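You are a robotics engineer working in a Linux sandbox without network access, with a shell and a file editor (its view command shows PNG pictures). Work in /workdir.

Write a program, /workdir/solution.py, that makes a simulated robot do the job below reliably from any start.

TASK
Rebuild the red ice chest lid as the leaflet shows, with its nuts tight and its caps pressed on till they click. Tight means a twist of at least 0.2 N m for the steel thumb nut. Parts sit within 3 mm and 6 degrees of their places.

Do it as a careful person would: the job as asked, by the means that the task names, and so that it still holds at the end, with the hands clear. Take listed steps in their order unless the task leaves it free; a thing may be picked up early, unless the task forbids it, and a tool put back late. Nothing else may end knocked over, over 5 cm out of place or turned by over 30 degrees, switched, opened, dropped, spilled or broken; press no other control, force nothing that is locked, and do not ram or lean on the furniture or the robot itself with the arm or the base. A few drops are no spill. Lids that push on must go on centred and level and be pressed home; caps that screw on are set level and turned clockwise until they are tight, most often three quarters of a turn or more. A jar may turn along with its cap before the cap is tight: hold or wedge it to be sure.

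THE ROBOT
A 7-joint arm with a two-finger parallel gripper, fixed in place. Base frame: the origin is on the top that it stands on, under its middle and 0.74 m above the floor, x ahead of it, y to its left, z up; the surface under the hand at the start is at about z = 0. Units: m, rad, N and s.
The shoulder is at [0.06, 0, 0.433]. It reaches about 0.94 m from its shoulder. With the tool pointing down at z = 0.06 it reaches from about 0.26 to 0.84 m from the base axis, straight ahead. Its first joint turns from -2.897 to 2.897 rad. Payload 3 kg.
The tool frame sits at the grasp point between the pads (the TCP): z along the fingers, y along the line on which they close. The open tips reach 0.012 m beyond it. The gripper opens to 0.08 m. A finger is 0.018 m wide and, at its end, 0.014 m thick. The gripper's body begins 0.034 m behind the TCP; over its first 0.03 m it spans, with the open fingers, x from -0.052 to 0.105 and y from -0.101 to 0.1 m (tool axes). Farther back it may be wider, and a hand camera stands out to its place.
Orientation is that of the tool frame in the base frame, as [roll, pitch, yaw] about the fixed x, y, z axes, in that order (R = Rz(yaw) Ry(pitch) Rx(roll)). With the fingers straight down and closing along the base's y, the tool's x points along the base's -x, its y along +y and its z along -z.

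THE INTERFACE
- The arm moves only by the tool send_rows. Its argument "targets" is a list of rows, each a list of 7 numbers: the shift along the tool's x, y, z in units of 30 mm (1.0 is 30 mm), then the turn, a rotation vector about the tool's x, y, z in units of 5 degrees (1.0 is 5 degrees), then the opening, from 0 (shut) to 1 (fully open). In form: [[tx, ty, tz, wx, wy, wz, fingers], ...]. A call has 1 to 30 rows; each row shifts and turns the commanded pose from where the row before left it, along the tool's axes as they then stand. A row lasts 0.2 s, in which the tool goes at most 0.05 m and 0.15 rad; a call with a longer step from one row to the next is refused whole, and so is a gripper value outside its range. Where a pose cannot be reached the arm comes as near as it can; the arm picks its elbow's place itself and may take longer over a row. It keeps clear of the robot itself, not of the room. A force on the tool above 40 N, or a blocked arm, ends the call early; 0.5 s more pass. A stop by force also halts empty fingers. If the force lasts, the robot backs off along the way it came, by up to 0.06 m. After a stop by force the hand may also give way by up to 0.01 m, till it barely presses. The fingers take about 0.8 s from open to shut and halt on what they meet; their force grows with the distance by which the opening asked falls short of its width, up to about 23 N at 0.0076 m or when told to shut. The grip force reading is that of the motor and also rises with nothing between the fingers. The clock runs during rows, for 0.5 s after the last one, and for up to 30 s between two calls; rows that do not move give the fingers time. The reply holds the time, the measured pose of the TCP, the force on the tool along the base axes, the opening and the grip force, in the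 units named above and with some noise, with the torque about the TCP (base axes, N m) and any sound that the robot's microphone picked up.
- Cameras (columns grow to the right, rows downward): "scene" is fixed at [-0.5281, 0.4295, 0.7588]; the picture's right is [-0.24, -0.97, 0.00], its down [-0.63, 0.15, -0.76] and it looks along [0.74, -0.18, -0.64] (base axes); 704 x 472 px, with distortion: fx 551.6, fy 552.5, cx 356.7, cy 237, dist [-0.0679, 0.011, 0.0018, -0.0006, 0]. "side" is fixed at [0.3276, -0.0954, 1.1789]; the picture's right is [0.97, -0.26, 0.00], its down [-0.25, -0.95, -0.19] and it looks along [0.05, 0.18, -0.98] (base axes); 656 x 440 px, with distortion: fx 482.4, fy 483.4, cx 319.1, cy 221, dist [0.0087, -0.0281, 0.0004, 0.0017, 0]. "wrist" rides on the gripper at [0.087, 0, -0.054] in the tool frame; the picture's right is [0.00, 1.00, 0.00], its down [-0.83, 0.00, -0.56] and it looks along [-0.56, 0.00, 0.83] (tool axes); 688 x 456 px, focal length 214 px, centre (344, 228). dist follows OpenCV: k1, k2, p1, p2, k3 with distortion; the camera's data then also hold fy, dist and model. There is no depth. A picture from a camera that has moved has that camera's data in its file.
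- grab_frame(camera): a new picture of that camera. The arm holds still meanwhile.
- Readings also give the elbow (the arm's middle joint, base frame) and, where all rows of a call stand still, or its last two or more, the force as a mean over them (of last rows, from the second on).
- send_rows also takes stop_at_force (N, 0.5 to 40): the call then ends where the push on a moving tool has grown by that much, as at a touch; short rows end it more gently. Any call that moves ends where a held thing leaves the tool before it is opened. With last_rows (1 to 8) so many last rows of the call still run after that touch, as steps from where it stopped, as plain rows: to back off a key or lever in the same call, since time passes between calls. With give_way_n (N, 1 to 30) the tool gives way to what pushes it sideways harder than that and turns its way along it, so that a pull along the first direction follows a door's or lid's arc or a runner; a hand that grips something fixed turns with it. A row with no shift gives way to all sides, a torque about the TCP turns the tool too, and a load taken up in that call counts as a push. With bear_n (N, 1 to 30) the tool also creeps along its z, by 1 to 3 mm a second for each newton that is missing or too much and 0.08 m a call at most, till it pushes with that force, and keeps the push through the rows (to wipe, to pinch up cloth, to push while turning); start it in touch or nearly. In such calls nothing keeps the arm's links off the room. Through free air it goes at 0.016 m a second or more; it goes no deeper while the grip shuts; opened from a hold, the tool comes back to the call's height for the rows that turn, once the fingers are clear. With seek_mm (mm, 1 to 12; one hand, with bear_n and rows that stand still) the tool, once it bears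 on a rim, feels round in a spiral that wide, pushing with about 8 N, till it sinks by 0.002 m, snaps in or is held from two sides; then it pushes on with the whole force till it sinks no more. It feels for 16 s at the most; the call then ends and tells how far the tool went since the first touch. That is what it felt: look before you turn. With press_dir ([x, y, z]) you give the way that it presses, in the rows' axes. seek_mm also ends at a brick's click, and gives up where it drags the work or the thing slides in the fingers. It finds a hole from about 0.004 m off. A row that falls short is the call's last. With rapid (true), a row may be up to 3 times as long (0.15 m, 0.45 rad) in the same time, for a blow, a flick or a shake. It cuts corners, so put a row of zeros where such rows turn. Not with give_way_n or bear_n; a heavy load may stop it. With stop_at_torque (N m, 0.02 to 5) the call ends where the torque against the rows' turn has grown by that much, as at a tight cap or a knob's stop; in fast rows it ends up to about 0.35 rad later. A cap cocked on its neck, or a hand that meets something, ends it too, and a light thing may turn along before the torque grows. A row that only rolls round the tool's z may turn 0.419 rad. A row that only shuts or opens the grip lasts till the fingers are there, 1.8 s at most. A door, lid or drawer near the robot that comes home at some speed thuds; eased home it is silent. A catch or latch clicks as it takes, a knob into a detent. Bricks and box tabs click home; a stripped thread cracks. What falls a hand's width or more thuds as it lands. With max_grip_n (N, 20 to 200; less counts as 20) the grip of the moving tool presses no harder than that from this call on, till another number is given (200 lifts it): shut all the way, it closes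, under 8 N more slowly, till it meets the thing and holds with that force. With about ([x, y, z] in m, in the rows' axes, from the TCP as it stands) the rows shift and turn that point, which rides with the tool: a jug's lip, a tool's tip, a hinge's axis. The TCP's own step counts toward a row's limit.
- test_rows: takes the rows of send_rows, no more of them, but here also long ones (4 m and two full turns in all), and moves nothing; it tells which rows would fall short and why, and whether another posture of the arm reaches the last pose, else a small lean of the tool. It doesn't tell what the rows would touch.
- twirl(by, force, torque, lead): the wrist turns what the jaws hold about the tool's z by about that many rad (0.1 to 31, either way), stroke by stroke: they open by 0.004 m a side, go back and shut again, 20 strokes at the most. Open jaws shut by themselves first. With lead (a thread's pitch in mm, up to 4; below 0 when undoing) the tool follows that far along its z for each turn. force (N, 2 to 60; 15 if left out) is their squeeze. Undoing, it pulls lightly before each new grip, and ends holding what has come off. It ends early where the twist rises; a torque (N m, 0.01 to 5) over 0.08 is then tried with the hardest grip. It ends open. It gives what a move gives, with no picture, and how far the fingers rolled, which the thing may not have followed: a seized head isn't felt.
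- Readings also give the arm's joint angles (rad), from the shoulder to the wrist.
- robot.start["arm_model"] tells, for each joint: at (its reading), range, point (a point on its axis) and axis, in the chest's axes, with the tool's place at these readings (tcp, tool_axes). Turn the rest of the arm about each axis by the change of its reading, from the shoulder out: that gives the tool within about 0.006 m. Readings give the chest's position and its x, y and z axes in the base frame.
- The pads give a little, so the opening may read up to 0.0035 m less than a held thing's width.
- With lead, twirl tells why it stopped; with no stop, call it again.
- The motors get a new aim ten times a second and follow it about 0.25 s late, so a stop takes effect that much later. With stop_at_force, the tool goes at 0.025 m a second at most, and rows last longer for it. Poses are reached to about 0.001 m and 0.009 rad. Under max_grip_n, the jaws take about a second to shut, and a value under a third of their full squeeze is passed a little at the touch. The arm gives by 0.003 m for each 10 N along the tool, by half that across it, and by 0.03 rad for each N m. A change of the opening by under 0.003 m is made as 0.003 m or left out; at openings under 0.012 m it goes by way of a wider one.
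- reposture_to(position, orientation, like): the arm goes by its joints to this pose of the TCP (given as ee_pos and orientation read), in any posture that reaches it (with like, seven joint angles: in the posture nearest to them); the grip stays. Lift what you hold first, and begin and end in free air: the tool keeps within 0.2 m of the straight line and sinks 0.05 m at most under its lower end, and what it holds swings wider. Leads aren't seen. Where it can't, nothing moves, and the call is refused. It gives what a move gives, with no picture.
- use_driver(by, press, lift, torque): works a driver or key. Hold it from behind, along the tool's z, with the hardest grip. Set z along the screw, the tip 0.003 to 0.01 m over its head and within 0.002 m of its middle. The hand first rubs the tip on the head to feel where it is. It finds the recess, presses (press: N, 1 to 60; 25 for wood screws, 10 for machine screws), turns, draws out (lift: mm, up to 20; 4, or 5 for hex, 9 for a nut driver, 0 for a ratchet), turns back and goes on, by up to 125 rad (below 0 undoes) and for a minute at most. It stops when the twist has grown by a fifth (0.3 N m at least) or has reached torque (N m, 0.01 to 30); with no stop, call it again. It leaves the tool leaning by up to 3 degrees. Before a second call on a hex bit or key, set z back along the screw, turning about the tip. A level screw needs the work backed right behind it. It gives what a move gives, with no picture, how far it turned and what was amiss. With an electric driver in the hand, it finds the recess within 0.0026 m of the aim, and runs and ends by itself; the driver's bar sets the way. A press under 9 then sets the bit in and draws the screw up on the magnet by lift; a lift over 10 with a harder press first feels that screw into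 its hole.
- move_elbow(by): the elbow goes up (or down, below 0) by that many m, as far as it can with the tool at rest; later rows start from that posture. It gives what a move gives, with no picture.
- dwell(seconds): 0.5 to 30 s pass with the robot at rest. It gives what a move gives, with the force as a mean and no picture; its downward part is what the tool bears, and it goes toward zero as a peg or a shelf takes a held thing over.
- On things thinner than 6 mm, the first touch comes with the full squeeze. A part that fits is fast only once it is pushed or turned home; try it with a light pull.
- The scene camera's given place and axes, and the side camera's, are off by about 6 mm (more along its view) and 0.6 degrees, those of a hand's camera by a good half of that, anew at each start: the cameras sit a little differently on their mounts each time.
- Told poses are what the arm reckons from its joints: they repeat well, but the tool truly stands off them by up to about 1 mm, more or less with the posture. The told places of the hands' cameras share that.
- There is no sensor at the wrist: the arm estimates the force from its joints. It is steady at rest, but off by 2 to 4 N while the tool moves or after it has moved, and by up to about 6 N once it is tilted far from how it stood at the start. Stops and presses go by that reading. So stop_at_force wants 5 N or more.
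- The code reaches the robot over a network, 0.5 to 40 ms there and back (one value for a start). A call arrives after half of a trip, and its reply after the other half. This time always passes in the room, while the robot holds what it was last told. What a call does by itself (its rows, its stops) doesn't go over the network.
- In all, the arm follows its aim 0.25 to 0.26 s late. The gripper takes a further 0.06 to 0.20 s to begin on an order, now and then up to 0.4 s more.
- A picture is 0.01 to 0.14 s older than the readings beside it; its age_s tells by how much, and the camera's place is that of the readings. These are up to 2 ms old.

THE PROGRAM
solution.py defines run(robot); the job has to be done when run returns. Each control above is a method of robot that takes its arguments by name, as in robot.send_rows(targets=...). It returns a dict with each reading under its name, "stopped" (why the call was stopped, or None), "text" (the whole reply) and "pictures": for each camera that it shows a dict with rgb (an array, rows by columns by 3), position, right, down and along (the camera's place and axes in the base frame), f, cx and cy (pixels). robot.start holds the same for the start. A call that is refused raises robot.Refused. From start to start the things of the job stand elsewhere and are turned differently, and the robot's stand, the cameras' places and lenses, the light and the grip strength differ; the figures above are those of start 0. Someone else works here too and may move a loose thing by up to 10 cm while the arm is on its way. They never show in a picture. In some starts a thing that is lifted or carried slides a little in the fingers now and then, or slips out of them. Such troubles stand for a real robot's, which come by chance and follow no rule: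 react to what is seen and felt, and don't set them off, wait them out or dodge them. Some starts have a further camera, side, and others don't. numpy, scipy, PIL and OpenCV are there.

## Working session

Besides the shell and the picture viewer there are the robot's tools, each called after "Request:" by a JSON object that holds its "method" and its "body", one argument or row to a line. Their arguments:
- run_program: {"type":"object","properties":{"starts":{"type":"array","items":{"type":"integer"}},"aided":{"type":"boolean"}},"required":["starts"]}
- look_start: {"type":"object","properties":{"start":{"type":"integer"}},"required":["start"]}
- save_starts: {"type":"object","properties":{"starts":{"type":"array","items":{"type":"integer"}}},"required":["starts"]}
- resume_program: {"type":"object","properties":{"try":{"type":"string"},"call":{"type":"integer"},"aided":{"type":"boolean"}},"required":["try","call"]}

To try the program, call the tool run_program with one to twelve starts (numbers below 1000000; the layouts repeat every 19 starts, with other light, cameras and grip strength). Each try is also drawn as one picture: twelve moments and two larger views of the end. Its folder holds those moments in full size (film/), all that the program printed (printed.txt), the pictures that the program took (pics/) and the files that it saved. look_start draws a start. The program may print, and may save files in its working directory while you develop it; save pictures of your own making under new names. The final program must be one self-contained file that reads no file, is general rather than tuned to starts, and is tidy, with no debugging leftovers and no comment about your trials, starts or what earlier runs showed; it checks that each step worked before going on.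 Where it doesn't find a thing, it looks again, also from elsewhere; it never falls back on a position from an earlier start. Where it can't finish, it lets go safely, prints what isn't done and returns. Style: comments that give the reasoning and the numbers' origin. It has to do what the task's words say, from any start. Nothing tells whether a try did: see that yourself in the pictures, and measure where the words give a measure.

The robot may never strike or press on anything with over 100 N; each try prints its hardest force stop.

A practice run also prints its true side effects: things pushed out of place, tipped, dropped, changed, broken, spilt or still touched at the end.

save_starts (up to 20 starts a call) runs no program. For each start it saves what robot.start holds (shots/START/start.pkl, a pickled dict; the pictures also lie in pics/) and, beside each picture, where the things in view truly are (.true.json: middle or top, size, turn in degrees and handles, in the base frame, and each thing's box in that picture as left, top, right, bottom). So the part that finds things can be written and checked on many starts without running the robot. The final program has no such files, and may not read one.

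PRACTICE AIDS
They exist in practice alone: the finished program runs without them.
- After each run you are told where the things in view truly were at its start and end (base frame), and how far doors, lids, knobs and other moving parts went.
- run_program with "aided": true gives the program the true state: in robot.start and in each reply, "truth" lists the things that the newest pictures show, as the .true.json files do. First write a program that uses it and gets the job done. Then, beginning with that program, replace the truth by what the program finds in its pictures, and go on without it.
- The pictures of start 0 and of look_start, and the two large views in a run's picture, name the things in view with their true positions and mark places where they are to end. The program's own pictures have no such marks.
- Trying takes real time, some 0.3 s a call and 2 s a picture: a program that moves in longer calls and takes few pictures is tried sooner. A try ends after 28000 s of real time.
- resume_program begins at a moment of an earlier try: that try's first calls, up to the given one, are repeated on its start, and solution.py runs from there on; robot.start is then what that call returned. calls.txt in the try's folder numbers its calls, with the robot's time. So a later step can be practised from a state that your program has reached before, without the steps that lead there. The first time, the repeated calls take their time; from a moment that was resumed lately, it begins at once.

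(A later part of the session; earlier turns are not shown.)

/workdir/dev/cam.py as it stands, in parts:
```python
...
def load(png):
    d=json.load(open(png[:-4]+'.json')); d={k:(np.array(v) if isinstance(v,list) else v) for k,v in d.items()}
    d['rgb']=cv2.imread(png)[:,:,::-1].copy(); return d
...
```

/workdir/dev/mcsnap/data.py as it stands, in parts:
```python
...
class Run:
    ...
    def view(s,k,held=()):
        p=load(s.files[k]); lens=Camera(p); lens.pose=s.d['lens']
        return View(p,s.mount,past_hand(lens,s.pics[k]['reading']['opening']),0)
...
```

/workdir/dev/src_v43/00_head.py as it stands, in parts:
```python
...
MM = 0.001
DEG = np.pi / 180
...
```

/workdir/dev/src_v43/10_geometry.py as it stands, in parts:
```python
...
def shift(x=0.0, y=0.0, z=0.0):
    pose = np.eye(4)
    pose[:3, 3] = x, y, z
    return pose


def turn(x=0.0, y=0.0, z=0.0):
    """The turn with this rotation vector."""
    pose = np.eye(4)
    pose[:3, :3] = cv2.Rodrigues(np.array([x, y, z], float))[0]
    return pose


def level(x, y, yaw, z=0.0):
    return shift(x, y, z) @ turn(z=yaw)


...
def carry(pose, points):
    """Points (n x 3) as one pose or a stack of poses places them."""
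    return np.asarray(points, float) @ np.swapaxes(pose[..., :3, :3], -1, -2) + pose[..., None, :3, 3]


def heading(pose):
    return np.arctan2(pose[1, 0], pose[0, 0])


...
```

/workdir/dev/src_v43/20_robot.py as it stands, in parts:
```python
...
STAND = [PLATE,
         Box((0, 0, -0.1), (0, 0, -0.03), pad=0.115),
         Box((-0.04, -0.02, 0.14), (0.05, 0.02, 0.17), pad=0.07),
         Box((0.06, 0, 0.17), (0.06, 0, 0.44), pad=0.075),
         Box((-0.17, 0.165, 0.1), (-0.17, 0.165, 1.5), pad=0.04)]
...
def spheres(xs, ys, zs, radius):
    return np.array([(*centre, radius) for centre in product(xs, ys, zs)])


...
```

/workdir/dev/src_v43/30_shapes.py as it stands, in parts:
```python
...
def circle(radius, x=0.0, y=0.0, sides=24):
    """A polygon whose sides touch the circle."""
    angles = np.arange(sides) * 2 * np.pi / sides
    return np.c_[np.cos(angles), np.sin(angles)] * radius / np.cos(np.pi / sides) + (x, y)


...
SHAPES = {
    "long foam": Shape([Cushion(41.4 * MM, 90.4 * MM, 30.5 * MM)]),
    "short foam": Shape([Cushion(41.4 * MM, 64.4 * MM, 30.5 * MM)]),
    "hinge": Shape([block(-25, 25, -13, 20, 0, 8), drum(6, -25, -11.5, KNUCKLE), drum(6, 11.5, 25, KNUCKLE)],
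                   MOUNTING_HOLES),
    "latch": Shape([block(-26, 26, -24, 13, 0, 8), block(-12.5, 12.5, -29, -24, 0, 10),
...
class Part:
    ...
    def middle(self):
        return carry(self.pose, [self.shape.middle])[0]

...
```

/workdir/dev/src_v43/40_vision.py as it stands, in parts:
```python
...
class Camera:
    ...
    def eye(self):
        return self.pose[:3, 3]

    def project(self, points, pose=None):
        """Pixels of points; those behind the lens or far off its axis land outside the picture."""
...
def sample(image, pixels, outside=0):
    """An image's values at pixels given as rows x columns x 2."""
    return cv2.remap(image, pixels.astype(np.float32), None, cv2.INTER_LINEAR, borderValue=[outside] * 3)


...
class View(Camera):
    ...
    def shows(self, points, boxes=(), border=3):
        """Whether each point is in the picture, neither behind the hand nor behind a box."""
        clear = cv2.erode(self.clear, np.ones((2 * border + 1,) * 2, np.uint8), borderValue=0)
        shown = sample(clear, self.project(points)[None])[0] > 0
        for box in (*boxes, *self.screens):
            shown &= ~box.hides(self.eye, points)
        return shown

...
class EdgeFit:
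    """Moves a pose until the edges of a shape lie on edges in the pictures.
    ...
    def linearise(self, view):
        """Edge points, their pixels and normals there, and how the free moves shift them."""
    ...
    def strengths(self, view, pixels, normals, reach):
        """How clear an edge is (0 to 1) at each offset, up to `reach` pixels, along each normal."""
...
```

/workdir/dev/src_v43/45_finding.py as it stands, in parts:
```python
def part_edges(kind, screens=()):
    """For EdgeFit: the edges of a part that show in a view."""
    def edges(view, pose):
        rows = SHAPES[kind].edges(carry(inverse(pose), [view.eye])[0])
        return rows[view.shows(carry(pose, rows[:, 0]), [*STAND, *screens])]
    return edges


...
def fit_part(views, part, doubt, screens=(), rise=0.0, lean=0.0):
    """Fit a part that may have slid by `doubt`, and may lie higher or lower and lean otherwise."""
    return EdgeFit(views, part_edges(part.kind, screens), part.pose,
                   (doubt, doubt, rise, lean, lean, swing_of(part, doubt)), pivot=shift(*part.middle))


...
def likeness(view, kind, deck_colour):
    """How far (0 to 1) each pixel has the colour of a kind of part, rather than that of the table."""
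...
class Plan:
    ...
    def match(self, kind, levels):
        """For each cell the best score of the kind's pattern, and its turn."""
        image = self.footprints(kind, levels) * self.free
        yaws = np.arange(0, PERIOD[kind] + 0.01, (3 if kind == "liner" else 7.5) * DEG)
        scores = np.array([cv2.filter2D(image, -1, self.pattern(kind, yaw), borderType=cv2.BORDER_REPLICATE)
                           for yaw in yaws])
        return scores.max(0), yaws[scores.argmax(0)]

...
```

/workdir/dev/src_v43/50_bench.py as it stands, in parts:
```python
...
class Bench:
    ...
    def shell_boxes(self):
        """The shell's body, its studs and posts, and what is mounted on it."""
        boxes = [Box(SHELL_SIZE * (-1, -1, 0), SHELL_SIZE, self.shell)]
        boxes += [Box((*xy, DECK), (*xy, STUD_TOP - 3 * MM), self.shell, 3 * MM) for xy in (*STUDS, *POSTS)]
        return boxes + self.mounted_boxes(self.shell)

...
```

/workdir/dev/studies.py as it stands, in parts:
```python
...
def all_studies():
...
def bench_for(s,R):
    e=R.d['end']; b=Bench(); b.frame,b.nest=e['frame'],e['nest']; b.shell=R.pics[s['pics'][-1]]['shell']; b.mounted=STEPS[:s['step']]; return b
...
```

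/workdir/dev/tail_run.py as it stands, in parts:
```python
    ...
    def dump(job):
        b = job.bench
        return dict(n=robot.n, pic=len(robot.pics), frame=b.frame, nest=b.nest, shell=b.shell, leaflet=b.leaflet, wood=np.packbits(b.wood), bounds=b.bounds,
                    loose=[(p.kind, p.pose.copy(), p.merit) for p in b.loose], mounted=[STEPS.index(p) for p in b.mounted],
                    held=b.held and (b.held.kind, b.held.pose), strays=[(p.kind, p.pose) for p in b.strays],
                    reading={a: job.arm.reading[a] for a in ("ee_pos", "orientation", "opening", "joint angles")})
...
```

View /workdir/dev/plan.png

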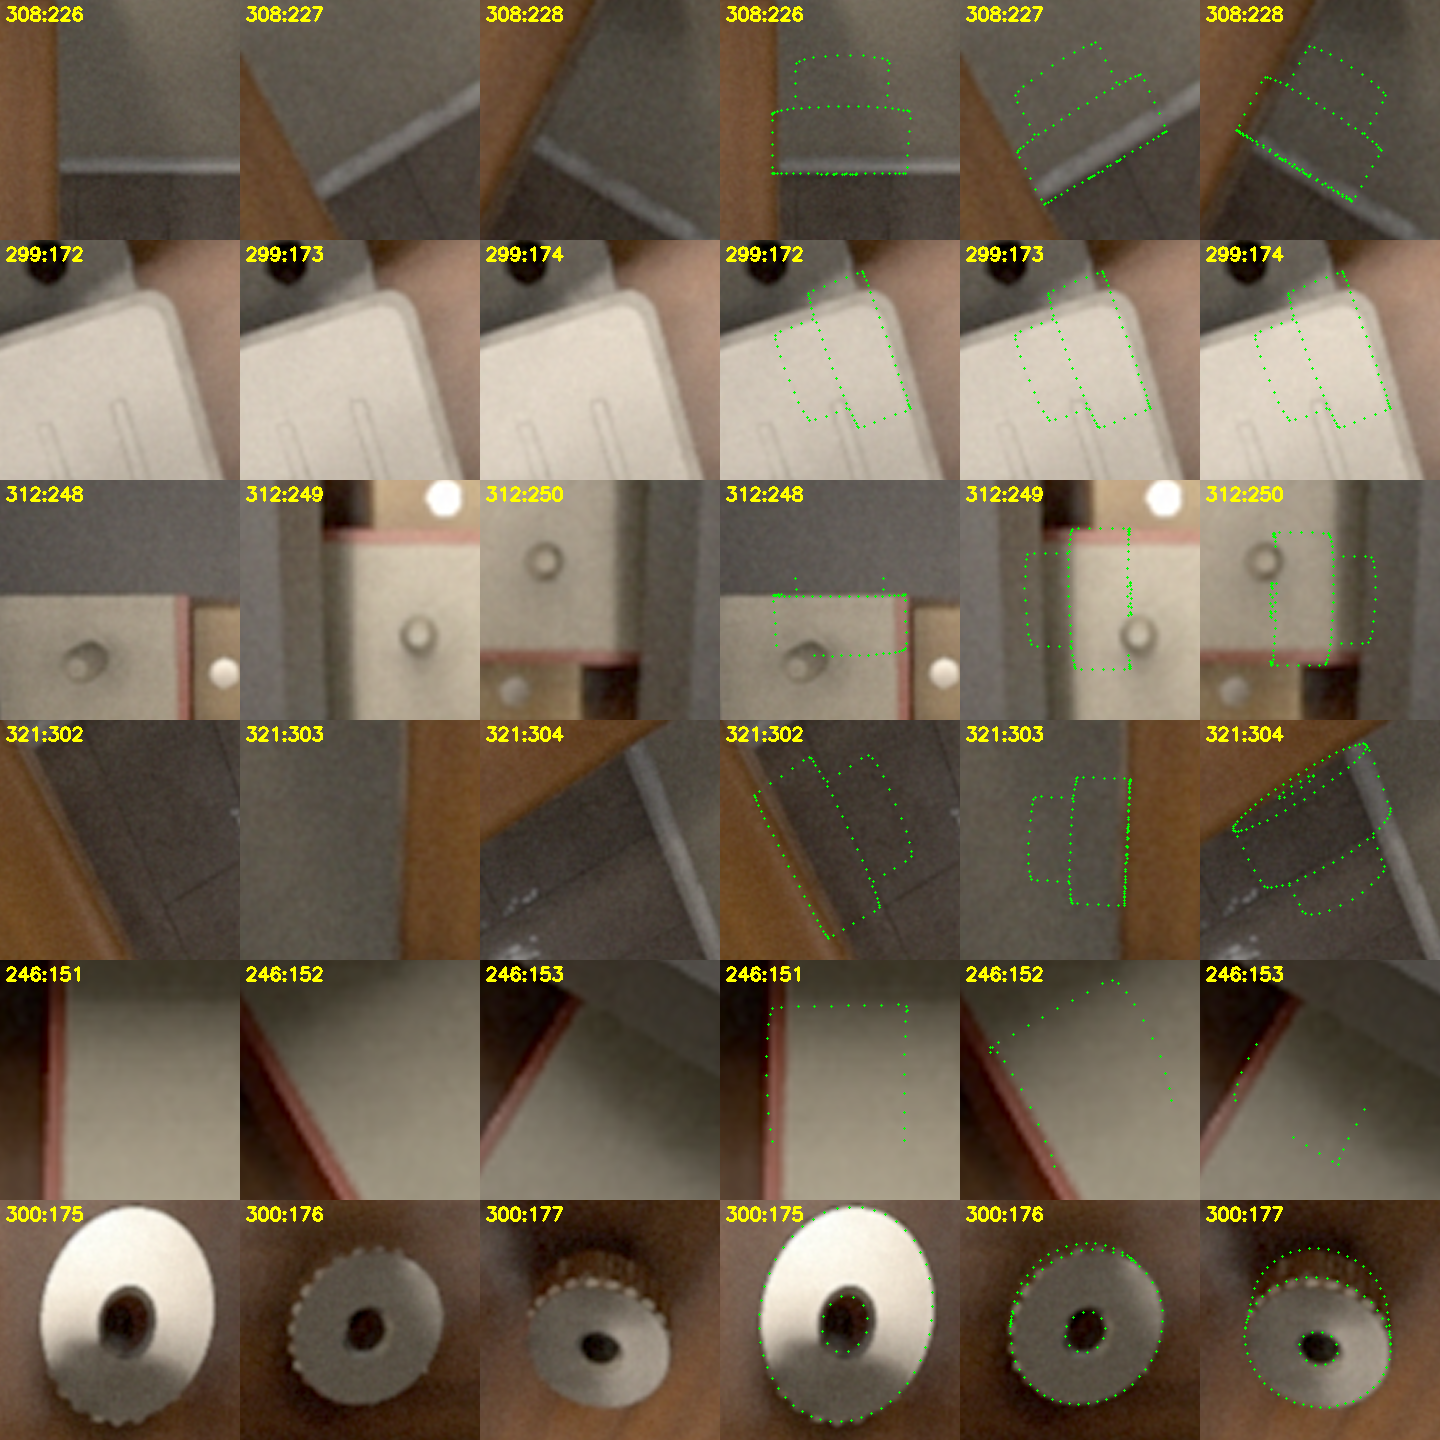

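```bash
cd /workdir/dev; cat > t_feat.py <<'EOF'
from studies import *
S=all_studies(); M={}
for k in (0,1): M.update(pickle.load(open(f'merit_{sys.argv[1]}_{k}.pkl','rb')))
runs={}; rows=[]
for i in sorted(M):
    s=S[i]; R=runs.get(s['run']) or Run(s['run']); runs[s['run']]=R
    p=Part(s['kind'],M[i]['pose']); b=bench_for(s,R); boxes=b.shell_boxes(); views=[R.view(k) for k in s['pics']]
    fit=fit_part(views,p,1*MM,boxes,1*MM,0.03)
    shape=p.shape; inner=carry(fit.pose,shape.middle+0.6*(shape.spheres[:,:3]-shape.middle))
    col=np.concatenate([sample(likeness(v,p.kind,R.deck),v.project(inner)[None])[0][v.shows(inner,STAND+boxes)] for v in views]+[[0]]).mean()
    data=[]
    for k,v in enumerate(views):
        pts,pix,nor,sh=fit.linearise(v)
        if not len(pts): continue
        pix=pix+fit.play*fit.slips[k]; st=fit.strengths(v,pix,nor,2); peak=st[:,1:-1].argmax(1)+1; r=np.arange(len(pts))
        be,bs,af=(st[r,peak+d] for d in (-1,0,1)); ok=(bs>=be)&(bs>=af)&(np.abs(peak*0.25-2)<0.8)
        data.append((pix,nor,bs*ok))
    rows.append(dict(i=i,kind=p.kind,true=M[i]['true'] or i==300,false=M[i]['false'] and i!=300,support=fit.support,count=fit.count,col=col,data=data))
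pickle.dump(rows,open('feat.pkl','wb'))
EOF
OMP_NUM_THREADS=1 python3 t_feat.py a; cat > t_feat2.py <<'EOF'
import pickle,numpy as np
rows=pickle.load(open('feat.pkl','rb'))
def feats(r):
    if not r['data']: return [0]*6
    st=np.concatenate([d[2] for d in r['data']]); clar=np.clip((st-0.2)/0.2,0,1)
    sec=[];sec2=[];dens=[]
    for pix,nor,s in r['data']:
        a=(np.arctan2(nor[:,1],nor[:,0])/(np.pi/4)).round().astype(int)%8
        sec+= [(s[a==k]>0.2).mean() for k in range(8) if (a==k).any()]
        sec2+=[np.clip((s[a==k]-0.2)/0.2,0,1).mean() for k in range(8) if (a==k).any()]
        d=np.linalg.norm(pix[:,None]-pix[None],axis=-1); w=1/np.exp(-(d/3)**2).sum(1); dens.append((w,s))
    w=np.concatenate([d[0] for d in dens]); s=np.concatenate([d[1] for d in dens])
    return [r['support'],clar.mean(),np.mean(sec),np.mean(sec2),(w*(s>0.2)).sum()/w.sum(),(w*np.clip((s-0.2)/0.2,0,1)).sum()/w.sum()]
print('support clar sec secclar dens densclar | col count')
for kinds in (('nut',),('cap',),('hinge','latch','liner')):
  for t in ('true','false'):
    for r in rows:
        if r['kind'] in kinds and r[t] and r['count']>10: print(r['i'],t[0].upper(),r['kind'],np.round(feats(r),2),round(float(r['col']),2),r['count'])
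EOF
python3 t_feat2.py
```

```text
support clar sec secclar dens densclar | col count
80 T nut [0.61 0.59 0.59 0.55 0.65 0.62] 0.54 185
83 T nut [0.78 0.78 0.82 0.81 0.82 0.81] 0.88 203
251 T nut [0.71 0.71 0.76 0.74 0.73 0.7 ] 0.9 192
264 T nut [0.66 0.67 0.7  0.69 0.67 0.66] 0.97 179
282 T nut [0.52 0.5  0.5  0.44 0.55 0.5 ] 0.96 140
285 T nut [0.64 0.63 0.63 0.62 0.62 0.61] 0.92 212
287 T nut [0.5  0.49 0.52 0.49 0.51 0.49] 0.94 159
300 T nut [0.74 0.75 0.8  0.79 0.79 0.78] 0.88 177
302 T nut [0.56 0.56 0.58 0.56 0.62 0.61] 0.96 174
337 T nut [0.79 0.8  0.82 0.82 0.83 0.82] 0.93 205
341 T nut [0.63 0.62 0.65 0.6  0.67 0.63] 0.49 195
347 T nut [0.57 0.54 0.55 0.49 0.61 0.59] 0.7 181
349 T nut [0.73 0.76 0.79 0.78 0.79 0.77] 0.92 192
350 T nut [0.73 0.76 0.8  0.79 0.79 0.78] 0.86 186
351 T nut [0.79 0.81 0.86 0.84 0.85 0.83] 0.87 211
81 F nut [0.33 0.27 0.34 0.27 0.33 0.26] 0.95 117
82 F nut [0.13 0.05 0.24 0.09 0.15 0.05] 0.0 23
84 F nut [0.32 0.24 0.31 0.22 0.3  0.22] 0.94 106
283 F nut [0.37 0.2  0.34 0.2  0.33 0.19] 0.98 119
284 F nut [0.4  0.32 0.39 0.3  0.4  0.31] 0.88 114
286 F nut [0.39 0.3  0.44 0.31 0.43 0.29] 0.91 114
288 F nut [0.35 0.28 0.34 0.24 0.37 0.27] 0.95 108
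290 F nut [0.41 0.36 0.41 0.34 0.37 0.29] 0.99 125
291 F nut [0.39 0.29 0.43 0.29 0.38 0.27] 0.94 93
292 F nut [0.39 0.28 0.43 0.32 0.36 0.23] 0.9 128
293 F nut [0.39 0.35 0.36 0.26 0.32 0.25] 0.99 122
295 F nut [0.45 0.37 0.41 0.31 0.43 0.31] 0.97 132
297 F nut [0.34 0.2  0.31 0.17 0.32 0.18] 0.9 85
299 F nut [0.48 0.44 0.44 0.38 0.51 0.43] 0.99 105
301 F nut [0.38 0.27 0.38 0.26 0.39 0.27] 0.86 111
303 F nut [0.44 0.43 0.39 0.31 0.43 0.35] 0.99 102
304 F nut [0.36 0.31 0.33 0.25 0.31 0.23] 0.98 86
305 F nut [0.34 0.27 0.37 0.27 0.38 0.27] 0.93 98
306 F nut [0.4  0.31 0.47 0.34 0.41 0.31] 0.9 121
308 F nut [0.44 0.4  0.34 0.3  0.39 0.32] 0.99 113
309 F nut [0.43 0.37 0.38 0.32 0.41 0.34] 0.99 132
312 F nut [0.52 0.45 0.46 0.39 0.5  0.44] 0.98 120
313 F nut [0.41 0.32 0.45 0.32 0.44 0.32] 0.91 116
314 F nut [0.48 0.41 0.46 0.37 0.44 0.37] 0.99 115
315 F nut [0.45 0.39 0.42 0.3  0.42 0.31] 0.99 135
316 F nut [0.44 0.41 0.48 0.38 0.41 0.33] 0.99 116
319 F nut [0.38 0.36 0.44 0.37 0.4  0.31] 0.93 117
320 F nut [0.38 0.29 0.42 0.35 0.35 0.25] 0.93 111
321 F nut [0.44 0.37 0.34 0.23 0.39 0.27] 0.96 131
322 F nut [0.54 0.46 0.54 0.42 0.46 0.36] 0.99 141
323 F nut [0.46 0.4  0.51 0.42 0.42 0.36] 0.99 108
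326 F nut [0.6  0.41 0.41 0.3  0.66 0.55] 0.64 57
332 F nut [0.35 0.28 0.39 0.26 0.34 0.23] 0.6 113
348 F nut [0.39 0.24 0.37 0.19 0.37 0.21] 0.78 118
88 T cap [0.81 0.81 0.83 0.83 0.79 0.79] 0.96 118
243 T cap [0.86 0.87 0.91 0.91 0.89 0.89] 0.92 132
257 T cap [0.48 0.51 0.48 0.46 0.55 0.54] 0.96 74
258 T cap [0.87 0.9  0.92 0.91 0.91 0.9 ] 0.96 132
265 T cap [0.6  0.58 0.53 0.49 0.6  0.57] 0.96 84
266 T cap [0.84 0.85 0.89 0.88 0.86 0.86] 0.96 124
328 T cap [0.86 0.86 0.87 0.87 0.85 0.85] 0.96 129
329 T cap [0.89 0.89 0.93 0.93 0.92 0.92] 0.96 133
240 F cap [0.35 0.34 0.41 0.32 0.36 0.32] 0.94 49
241 F cap [0.28 0.26 0.3  0.28 0.29 0.26] 0.96 40
242 F cap [0.41 0.38 0.46 0.4  0.43 0.39] 0.95 58
244 F cap [0.19 0.07 0.2  0.06 0.2  0.09] 0.14 18
245 F cap [0.44 0.34 0.44 0.33 0.44 0.36] 0.96 52
246 F cap [0.51 0.49 0.52 0.49 0.52 0.5 ] 0.91 39
79 T liner [0.86 0.86 0.84 0.84 0.88 0.88] 1.0 740
87 T liner [0.82 0.82 0.86 0.85 0.85 0.83] 1.0 715
239 T latch [0.79 0.79 0.86 0.86 0.84 0.83] 0.98 398
250 T latch [0.79 0.79 0.86 0.86 0.82 0.82] 0.99 372
254 T latch [0.82 0.83 0.89 0.88 0.85 0.84] 0.99 403
275 T liner [0.76 0.79 0.79 0.79 0.79 0.78] 1.0 612
276 T liner [0.83 0.85 0.87 0.87 0.87 0.87] 1.0 722
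277 T latch [0.86 0.88 0.88 0.88 0.91 0.91] 0.99 443
278 T latch [0.86 0.88 0.9  0.9  0.92 0.92] 0.98 412
338 T liner [0.77 0.79 0.81 0.81 0.8  0.8 ] 1.0 666
339 T liner [0.76 0.77 0.77 0.76 0.79 0.78] 1.0 608
340 T hinge [0.86 0.88 0.89 0.89 0.89 0.89] 0.97 516
270 F hinge [0.47 0.43 0.35 0.3  0.45 0.4 ] 0.89 155
271 F hinge [0.46 0.42 0.24 0.2  0.41 0.36] 0.81 58
```

```bash
cd /workdir/dev; cat > t_hinge.py <<'EOF'
from studies import *
R=Run('027_start141'); s=all_studies()[340]; b=bench_for(s,R); boxes=b.shell_boxes()
FLIP=shift(z=8*MM)@turn(y=np.pi)
M={}
for k in (0,1): M.update(pickle.load(open(f'merit_a_{k}.pkl','rb')))
p=M[340]['pose']@FLIP; up=level(*p[:2,3],heading(p)); rows=[]
for ks in ([41,42,43],[41],[42],[43],[52],[53]):
    views=[R.view(k) for k in ks]
    for pose in (up,up@FLIP):
        f=fit_part(views,Part('hinge',pose),3*MM,boxes); print(ks,round(f.support,2),f.count,(f.pose[:3,3]/MM).round(1))
        if len(ks)==1:
            v=views[0]; P=Part('hinge',f.pose); c=v.project(Part('hinge',up).middle[None])[0]; h=0.04*v.focal[0]/np.linalg.norm(v.eye-P.middle); sc=160/h
            im=cv2.warpAffine(v.rgb,np.array([[sc,0,160-sc*c[0]],[0,sc,160-sc*c[1]]]),(320,320),flags=cv2.INTER_CUBIC)
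            im=(255*(im.clip(0,255)/255)**0.7).astype(np.uint8)[...,::-1].copy(); cv2.putText(im,str(ks[0]),(5,20),0,0.6,(0,255,255),2)
            if pose is up: rows.append([im.copy()])
            e=part_edges('hinge',boxes)(v,f.pose)
            for q in (v.project(carry(f.pose,e[:,0]))-c)*sc+160: cv2.circle(im,tuple(np.rint(q).astype(int)),1,(0,255,0),-1)
            rows[-1].append(im)
cv2.imwrite('plan.png',np.hstack([np.vstack(r) for r in rows]))
EOF
OMP_NUM_THREADS=1 python3 t_hinge.py
```

```text
[41, 42, 43] 0.81 476 [ 358.2 -185.3    0. ]
[41, 42, 43] 0.79 474 [ 358.  -185.2    8. ]
[41] 0.86 179 [ 358.2 -185.3    0. ]
[41] 0.85 181 [ 358.3 -185.4    8. ]
[42] 0.81 161 [ 357.5 -185.6    0. ]
[42] 0.74 151 [ 357.7 -185.8    8. ]
[43] 0.8 142 [ 357.6 -184.5    0. ]
[43] 0.74 137 [ 357.8 -184.6    8. ]
[52] 0.8 160 [ 357.3 -185.9    0. ]
[52] 0.8 166 [ 357.2 -186.1    8. ]
[53] 0.44 87 [ 356.3 -186.5    0. ]
[53] 0.42 82 [ 356.4 -187.1    8. ]
```

View /workdir/dev/plan.png

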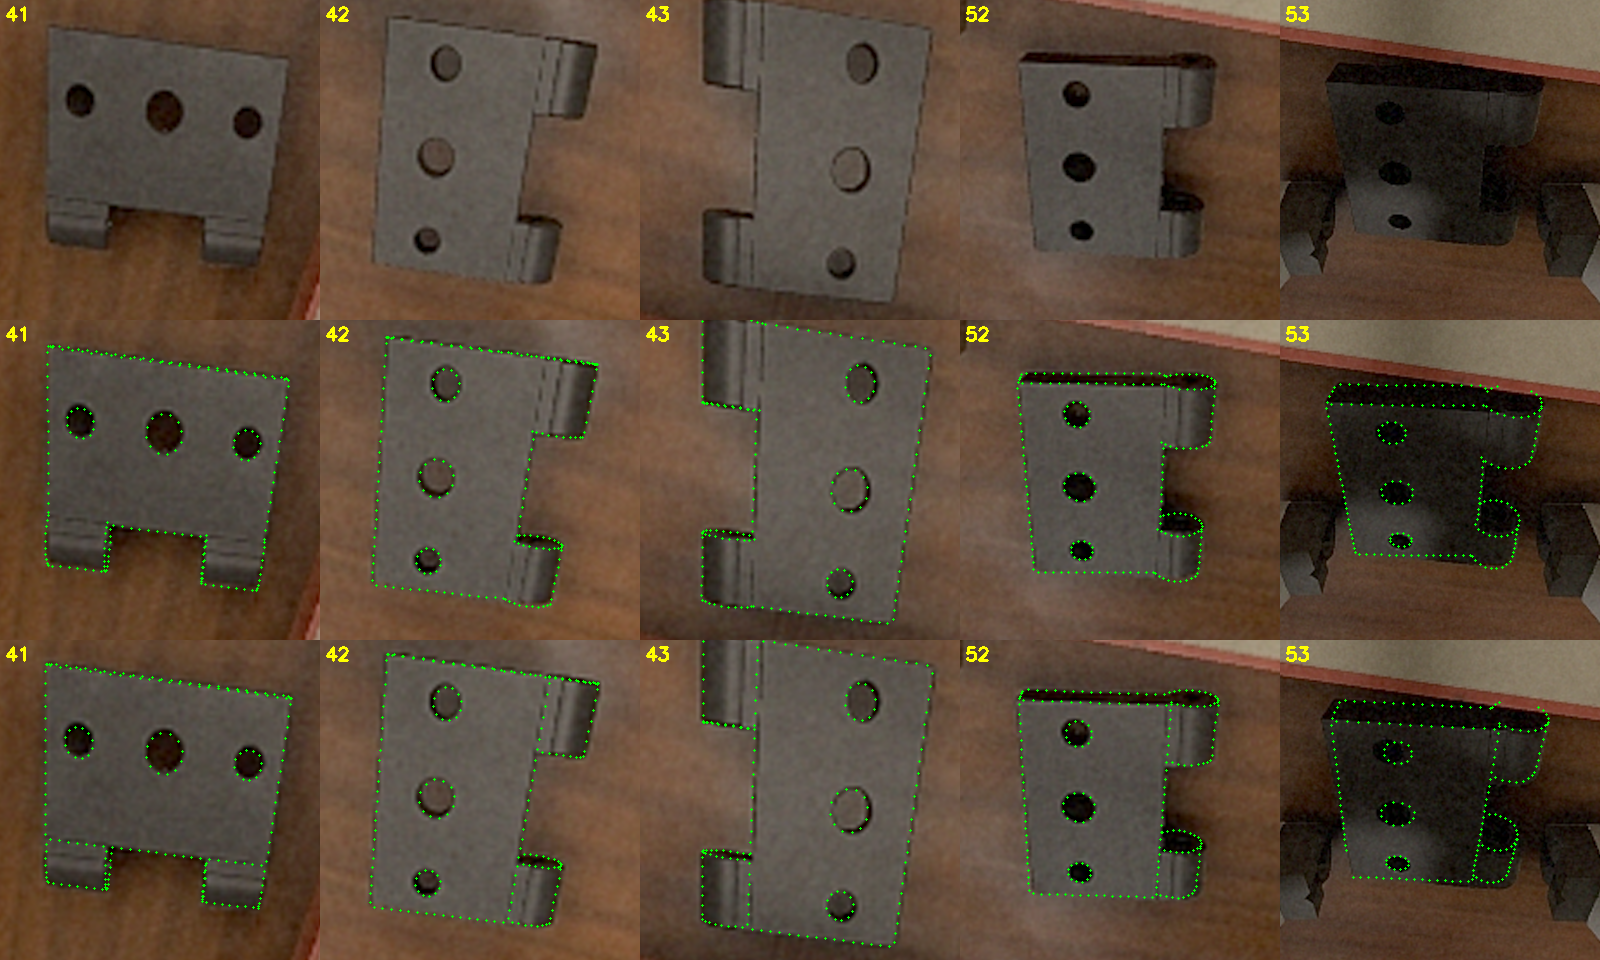

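```bash
cd /workdir/dev; sed -n 236,280p ../runs/027_start141/log.txt | grep "pic\|#"; python3 - <<'EOF'
from data import *
R=Run('027_start141'); ims=[]
def crop(k,p,half=0.038):
    v=R.view(k); p=np.array(p); c=v.project(p[None])[0]; h=half*v.focal[0]/np.linalg.norm(v.eye-p); s=200/h
    im=cv2.warpAffine(v.rgb,np.array([[s,0,200-s*c[0]],[0,s,200-s*c[1]]]),(400,400),flags=cv2.INTER_CUBIC)
    im=(255*(1.8*im/255).clip(0,1)**0.8).astype(np.uint8)[...,::-1].copy(); cv2.putText(im,str(k),(5,20),0,0.6,(0,255,255),2); return im
s=R.d['end']; F=s['frame']
a=carry(F,[(0.056,-0.191,0.004)])[0]; b=carry(F,[(0.302,0.195,0.004)])[0]
for k in (38,39,44,45): print(k,R.view(k).eye.round(3))
ims=[crop(38,a),crop(44,b),crop(45,b),crop(46,b)]+[crop(k,(0.365,-0.191,0.004)) for k in (41,42,43,52)]
cv2.imwrite('plan.png',np.vstack([np.hstack(ims[i:i+4]) for i in range(0,len(ims),4)]))
EOF
```

```text
164 grab_frame pic 37
# inspect [('hinge', 0.88, 176), ('hinge', 0.45, 95), ('latch', 0.4, 73), ('latch', 0.62, 117)] [2.09 0.33 0.  ]
167 grab_frame pic 38
# last look 0.87 164 [-0.71  0.37  0.  ]
##  the arm was stopped on its way: stopped in row 7: the held thing left the tool; the commanded pose is now the measured one; trying again
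175 grab_frame pic 39
177 grab_frame pic 40
# change [ 0.36 -0.18  0.05] 0.63
179 grab_frame pic 41
181 grab_frame pic 42
183 grab_frame pic 43
# studied hinge [ 365.23 -190.81    4.13] 0.86 tilt 2.3858973188610926
185 grab_frame pic 44
187 grab_frame pic 45
# follow 0.9 254 [0.19 0.07] 0.03006207373611905
# pick hinge at [302. 195.   0.] cost 1.1 price 0.0 lean 0  
191 grab_frame pic 46
# inspect [('hinge', 0.9, 179), ('hinge', 0.5, 105), ('latch', 0.33, 61), ('latch', 0.55, 105)] [0.27 1.45 0.  ]
# pick hinge at [301.16 196.21   0.  ] cost 1.2 price 0.7 lean 0  
194 grab_frame pic 47
# inspect [('hinge', 0.91, 184)] [0.35 0.05 0.  ]
38 [ 0.38 -0.24  0.07]
39 [ 0.32 -0.08  0.21]
44 [ 0.32 -0.08  0.21]
45 [ 0.35 -0.13  0.22]
```

View /workdir/dev/plan.png

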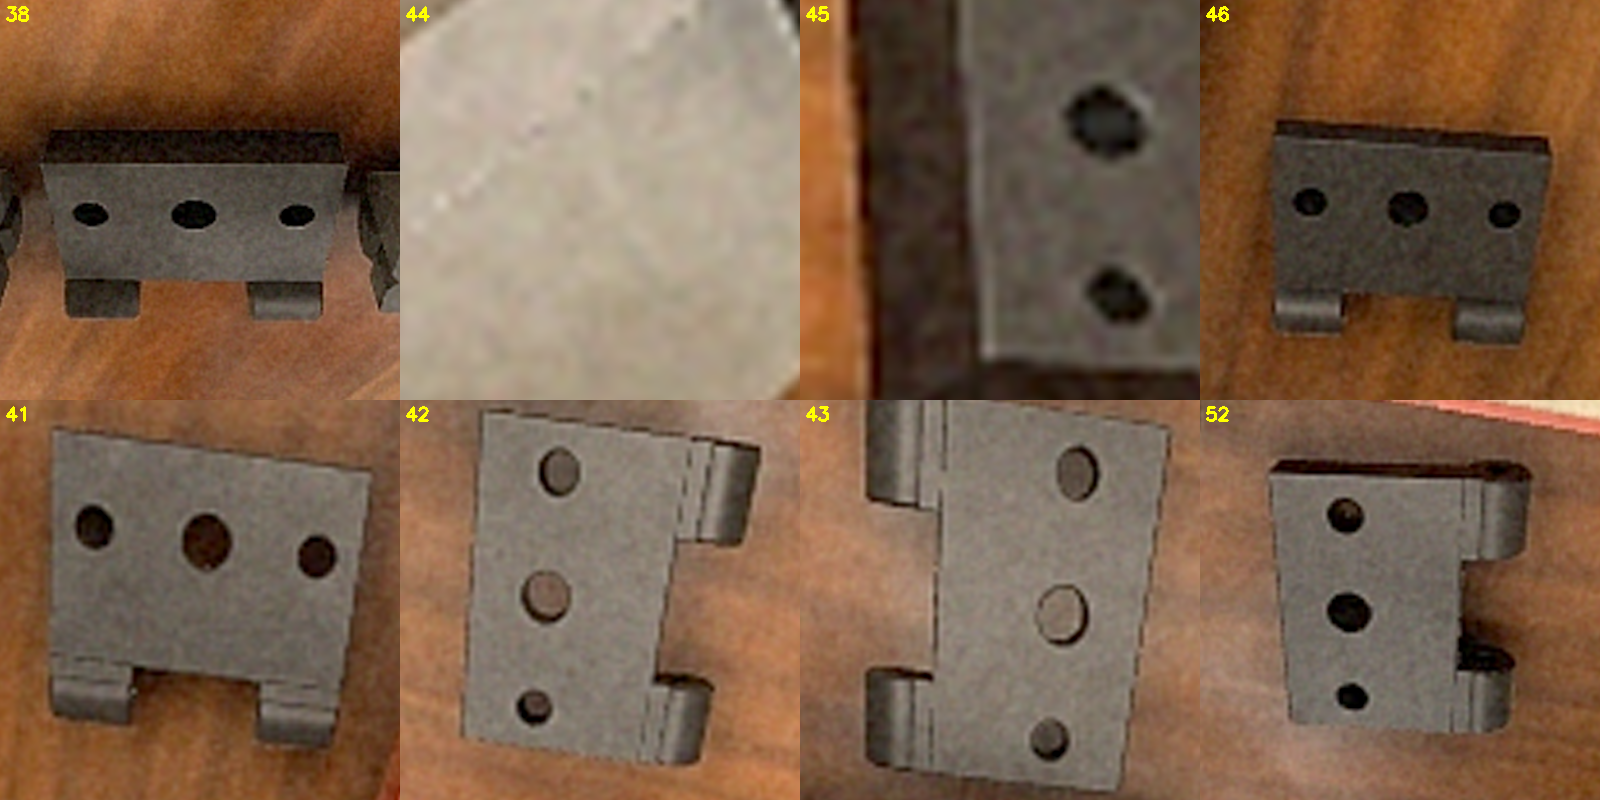

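```bash
cd /workdir/dev; cat > t_hinge2.py <<'EOF'
from studies import *
R=Run('027_start141'); s=all_studies()[340]; b=bench_for(s,R); boxes=b.shell_boxes()
FLIP=shift(z=8*MM)@turn(y=np.pi)
M={}
for k in (0,1): M.update(pickle.load(open(f'merit_a_{k}.pkl','rb')))
p=M[340]['pose']@FLIP; up=level(*p[:2,3],heading(p))
def rest(pose): return shift(z=-carry(pose,SHAPES['hinge'].corners)[:,2].min())@pose
H={'up':np.eye(4),'flat sunk':FLIP,'flat raised':rest(FLIP),'tilt6':rest(turn(x=6*DEG)@FLIP),'tilt3':rest(turn(x=3*DEG)@FLIP),'tilt-6':rest(turn(x=-6*DEG)@FLIP)}
for play in (1.0,0.3):
  EdgeFit.PLAY=play
  for ks in ([41,42,43],[41],[42],[43],[52]):
    views=[R.view(k) for k in ks]
    print(play,ks,{n:(round(f.support,2),f.count) for n,h in H.items() for f in [fit_part(views,Part('hinge',up@h),3*MM,boxes)]})
F=R.d['end']['frame']
for k,xy in ((37,(0.058,-0.191)),(46,(0.302,0.196)),(47,(0.302,0.196))):
    v=[R.view(k)]; c=carry(F,[(*xy,0)])[0]
    best=max((fit_part(v,Part('hinge',level(*c[:2],y*DEG)),6*MM,boxes) for y in range(0,360,15)),key=lambda f:f.support)
    print(k,{n:(round(f.support,2),f.count) for n,h in H.items() for f in [fit_part(v,Part('hinge',best.pose@h),3*MM,boxes)]})
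EOF
OMP_NUM_THREADS=1 python3 t_hinge2.py
```

```text
1.0 [41, 42, 43] {'up': (0.81, 476), 'flat sunk': (0.79, 474), 'flat raised': (0.58, 347), 'tilt6': (0.73, 429), 'tilt3': (0.66, 377), 'tilt-6': (0.54, 353)}
1.0 [41] {'up': (0.86, 179), 'flat sunk': (0.85, 181), 'flat raised': (0.64, 136), 'tilt6': (0.79, 143), 'tilt3': (0.75, 136), 'tilt-6': (0.5, 106)}
1.0 [42] {'up': (0.81, 161), 'flat sunk': (0.74, 151), 'flat raised': (0.64, 130), 'tilt6': (0.79, 165), 'tilt3': (0.69, 142), 'tilt-6': (0.59, 135)}
1.0 [43] {'up': (0.8, 142), 'flat sunk': (0.74, 137), 'flat raised': (0.57, 104), 'tilt6': (0.73, 141), 'tilt3': (0.65, 123), 'tilt-6': (0.55, 118)}
1.0 [52] {'up': (0.8, 160), 'flat sunk': (0.8, 166), 'flat raised': (0.64, 132), 'tilt6': (0.84, 188), 'tilt3': (0.78, 166), 'tilt-6': (0.51, 106)}
0.3 [41, 42, 43] {'up': (0.77, 450), 'flat sunk': (0.77, 464), 'flat raised': (0.58, 347), 'tilt6': (0.73, 424), 'tilt3': (0.64, 365), 'tilt-6': (0.51, 335)}
0.3 [41] {'up': (0.86, 179), 'flat sunk': (0.85, 181), 'flat raised': (0.64, 136), 'tilt6': (0.79, 143), 'tilt3': (0.75, 136), 'tilt-6': (0.5, 106)}
0.3 [42] {'up': (0.81, 161), 'flat sunk': (0.74, 151), 'flat raised': (0.64, 130), 'tilt6': (0.79, 165), 'tilt3': (0.69, 142), 'tilt-6': (0.59, 135)}
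0.3 [43] {'up': (0.8, 142), 'flat sunk': (0.74, 137), 'flat raised': (0.57, 104), 'tilt6': (0.73, 141), 'tilt3': (0.65, 123), 'tilt-6': (0.55, 118)}
0.3 [52] {'up': (0.8, 160), 'flat sunk': (0.8, 166), 'flat raised': (0.64, 132), 'tilt6': (0.84, 188), 'tilt3': (0.78, 166), 'tilt-6': (0.51, 106)}
37 {'up': (0.88, 176), 'flat sunk': (0.81, 165), 'flat raised': (0.52, 106), 'tilt6': (0.74, 153), 'tilt3': (0.67, 138), 'tilt-6': (0.53, 104)}
46 {'up': (0.89, 178), 'flat sunk': (0.77, 156), 'flat raised': (0.49, 100), 'tilt6': (0.77, 160), 'tilt3': (0.68, 140), 'tilt-6': (0.49, 98)}
47 {'up': (0.91, 184), 'flat sunk': (0.75, 154), 'flat raised': (0.53, 109), 'tilt6': (0.79, 163), 'tilt3': (0.73, 150), 'tilt-6': (0.44, 88)}
```

```bash
cd /workdir/dev; cat > t_hinge3.py <<'EOF'
from studies import *
out=[]
for d in sorted(glob.glob('/workdir/runs/02[5-7]_start*')):
    if not os.path.exists(d+'/state.pkl'): continue
    name=os.path.basename(d); lines=open(d+'/log.txt').read().split('\n'); R=None; xy=None
    for line in lines:
        if 'grab_frame pic' in line: k=int(line.split()[-1])
        m=re.match(r'# pick (\S+) at \[(.*?)\]',line)
        if m: xy=np.array(m[2].split(),float)[:2]*MM if m[1]=='hinge' else None
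        if line.startswith('# inspect') and xy is not None:
            R=R or Run(name); F=R.d['end']['frame']; v=[R.view(k)]; c=carry(F,[(*xy,0)])[0]; xy=None
            best=max((fit_part(v,Part('hinge',level(*c[:2],y*DEG)),8*MM) for y in range(0,360,24)),key=lambda f:f.support)
            if best.support>0.65: out.append((name,k,best.pose,best.support))
pickle.dump(out,open('hinges.pkl','wb')); print(len(out))
EOF
time OMP_NUM_THREADS=1 python3 t_hinge3.py
cat > t_hinge4.py <<'EOF'
from studies import *
H=pickle.load(open('hinges.pkl','rb')); runs={}
R=Run('027_start141')
M={}
for k in (0,1): M.update(pickle.load(open(f'merit_a_{k}.pkl','rb')))
p=M[340]['pose']@shift(z=8*MM)@turn(y=np.pi); up=level(*p[:2,3],heading(p))
H=[h for h in H if (h[0],h[1])!=('027_start141',52)]+[('027_start141',k,fit_part([R.view(k)],Part('hinge',up),3*MM).pose,0) for k in (41,42,43,52)]
tiles=[]
for name,k,pose,sup in H:
    R=runs.get(name) or Run(name); runs[name]=R; v=R.view(k)
    x,y=np.meshgrid(np.arange(-28,28,0.4),np.arange(8,36,0.4)); P=np.stack([x,y,0*x+10],-1)*MM
    im=sample(v.rgb,v.project(carry(pose,P))); g=im[5:20,10:-10].mean(); im=(im/g*110).clip(0,255).astype(np.uint8)[...,::-1].copy()
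    cv2.putText(im,f'{name[9:]}:{k}',(45,60),0,0.35,(0,255,255),1); tiles.append(im)
while len(tiles)%10: tiles.append(tiles[0]*0)
cv2.imwrite('plan.png',np.vstack([np.hstack(tiles[i:i+10]) for i in range(0,len(tiles),10)]))
pickle.dump(H,open('hinges2.pkl','wb'))
EOF
OMP_NUM_THREADS=1 python3 t_hinge4.py
```

```text
81
real	1m20.038s
user	1m11.718s
sys	0m7.047s
```

View /workdir/dev/plan.png

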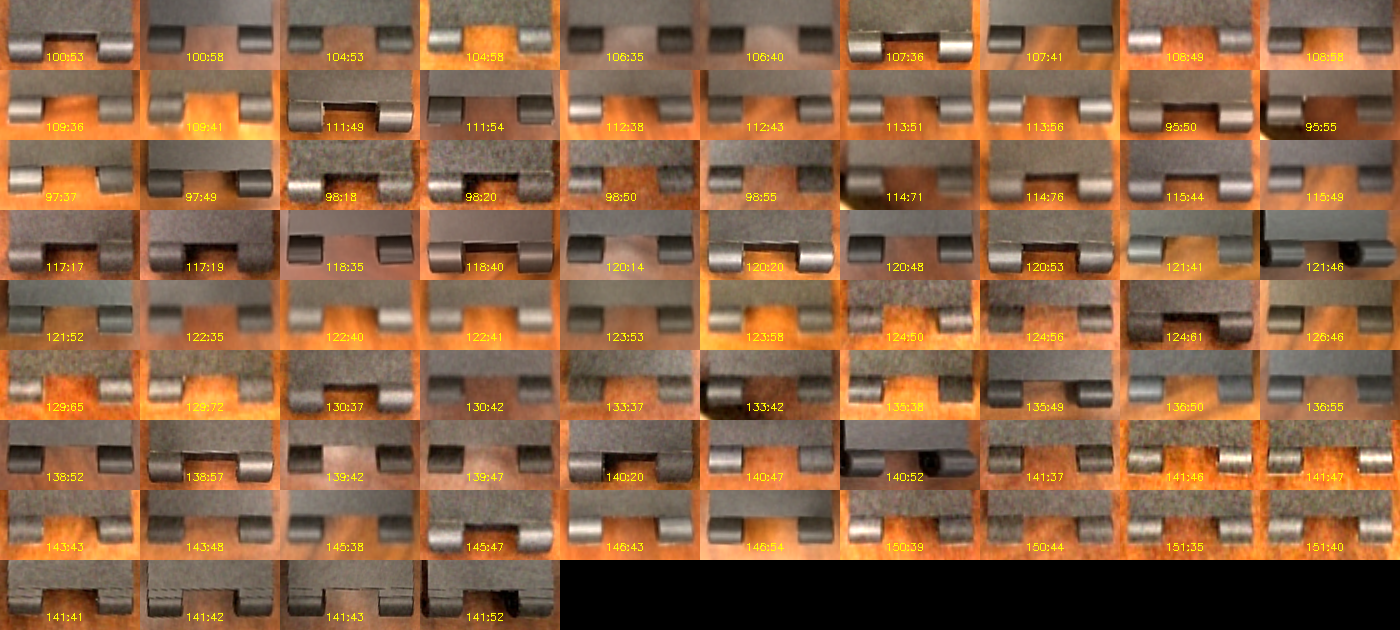

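```bash
cd /workdir/dev; cat > t_hinge5.py <<'EOF'
from studies import *
H=pickle.load(open('hinges2.pkl','rb')); runs={}; res=[]
for name,k,pose,sup in H:
    R=runs.get(name) or Run(name); runs[name]=R; v=R.view(k)
    ys=np.arange(12,31,1.0); xs=np.r_[-22:-13.9:2,14:22.1:2]
    x,y=np.meshgrid(xs,ys); P=np.stack([x,y,0*x+9.5],-1)*MM
    t=sample(v.tones,v.project(carry(pose,P)))[...,1].mean(1); t=t-t[:4].mean()
    res.append((np.ptp(t[5:12]),np.ptp(t[12:18]),name[9:],k,sup,(t*100).round().astype(int)))
for r in sorted(res,key=lambda r:r[0])[:24]: print(round(r[0],2),round(r[1],2),r[2],r[3],'FLIP' if r[4]==0 else '    ',r[5])
print(np.percentile([r[0] for r in res],[10,25,50,75]))
EOF
OMP_NUM_THREADS=1 python3 t_hinge5.py
```

```text
0.09 0.34 130 37      [  1   1   0  -2  -6  -8  -8  -7  -9 -15 -15  -7  13  34  41  38  28   6 -16]
0.1 0.73 141 41 FLIP [  0   0   0   0  -3  -4  -3  -8  -4   2  -2  -7   7   1 -27 -50 -61 -67 -49]
0.1 0.54 98 18      [ -1   0   2  -1  -5  -7  -6  -7  -2  -4 -11  -1  24  50  56  42  22   2 -13]
0.11 0.35 95 50      [  2   1  -1  -2  -3  -5  -6  -4   1  -7  -9   2  22  39  45  46  35  11 -14]
0.13 0.5 117 17      [  0   0   0  -1  -4  -9 -11  -8  -2 -12 -15  -7   7  23  29  17  -3 -21 -38]
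0.14 0.41 115 44      [  2   1  -1  -3  -4  -6  -7  -7 -12 -19 -19  -8  13  39  52  49  35  11 -15]
0.16 0.47 100 53      [  1   1  -1  -1  -1  -1   0  -2  -7 -15 -16  -5  13  38  55  50  30   8 -15]
0.16 0.41 114 76      [  1   1   0  -1  -3  -3  -4  -4  -2  -3  -1  12  29  41  42  36  22   1 -21]
0.16 0.52 107 36      [  2   2   0  -3  -6  -9 -12 -11  -1  -5  -6   4  32  62  70  65  48  18 -12]
0.16 0.49 120 20      [  0   0   0  -1  -3  -4  -4  -3  -5 -18 -15  -2  16  42  63  64  53  29   0]
0.18 0.88 141 42 FLIP [  0   0   0   0   0  -1  -1  -5  -7   1  -2 -17  -5   2 -20 -51 -72 -86 -78]
0.18 0.42 120 53      [ -1   0   1   1   0  -4  -4  -1   5 -10 -13  -2  15  40  50  46  34   9 -18]
0.19 0.43 111 49      [  0   0   0   0   1   0  -2  -1   2 -17 -16  -5  14  38  43  36  24   0 -21]
0.19 0.54 140 20      [  2   1   0  -2  -3  -4  -7 -10 -11 -23 -20  -7   9  22  17  -1 -19 -32 -45]
0.19 0.33 145 47      [ 3  2 -1 -4 -4 -4 -7 -4  5  0  0 12 34 52 59 57 46 26  1]
0.21 0.55 117 19      [  2   1  -1  -2  -3  -4  -4  -4 -12 -24 -19  -8  -1   1  -6 -21 -37 -53 -68]
0.21 0.51 98 20      [ -1   0   1   0  -2  -1   1   2   2 -12 -19  -8  12  33  36  23   3 -15 -27]
0.22 0.58 138 57      [  1   1   0  -1  -2  -3  -4  -3  -8 -25 -22 -10  10  35  46  38  15 -12 -37]
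0.24 0.86 141 43 FLIP [  0   1   0   0   0   1   1  -7  -2   3  -7 -21  -1  -2 -30 -61 -77 -87 -73]
0.26 0.79 141 52 FLIP [ -1   0   1   0  -1  -1  -1  -5 -10  -3  -6 -27 -14  -8 -29 -53 -71 -87 -88]
0.31 0.67 118 40      [  0   0   0  -1  -2  -2  -2  -2 -10 -33 -29 -15   3  24  35  22  -7 -31 -47]
0.31 0.67 124 61      [  0  -1   0   1   1   2   1   3  -4 -27 -28  -9   9   9 -10 -32 -47 -58 -69]
0.36 0.15 150 44      [  2   1  -1  -2  -1   0 -10 -30 -36 -29 -18  -5   6   8   4  -4  -6   1  11]
0.43 0.31 136 50      [  1   0   0  -1  -2  -5 -16 -32 -30 -15  -1  11  21  25  18   3  -6  -1  11]
[0.16 0.31 0.55 0.69]
```

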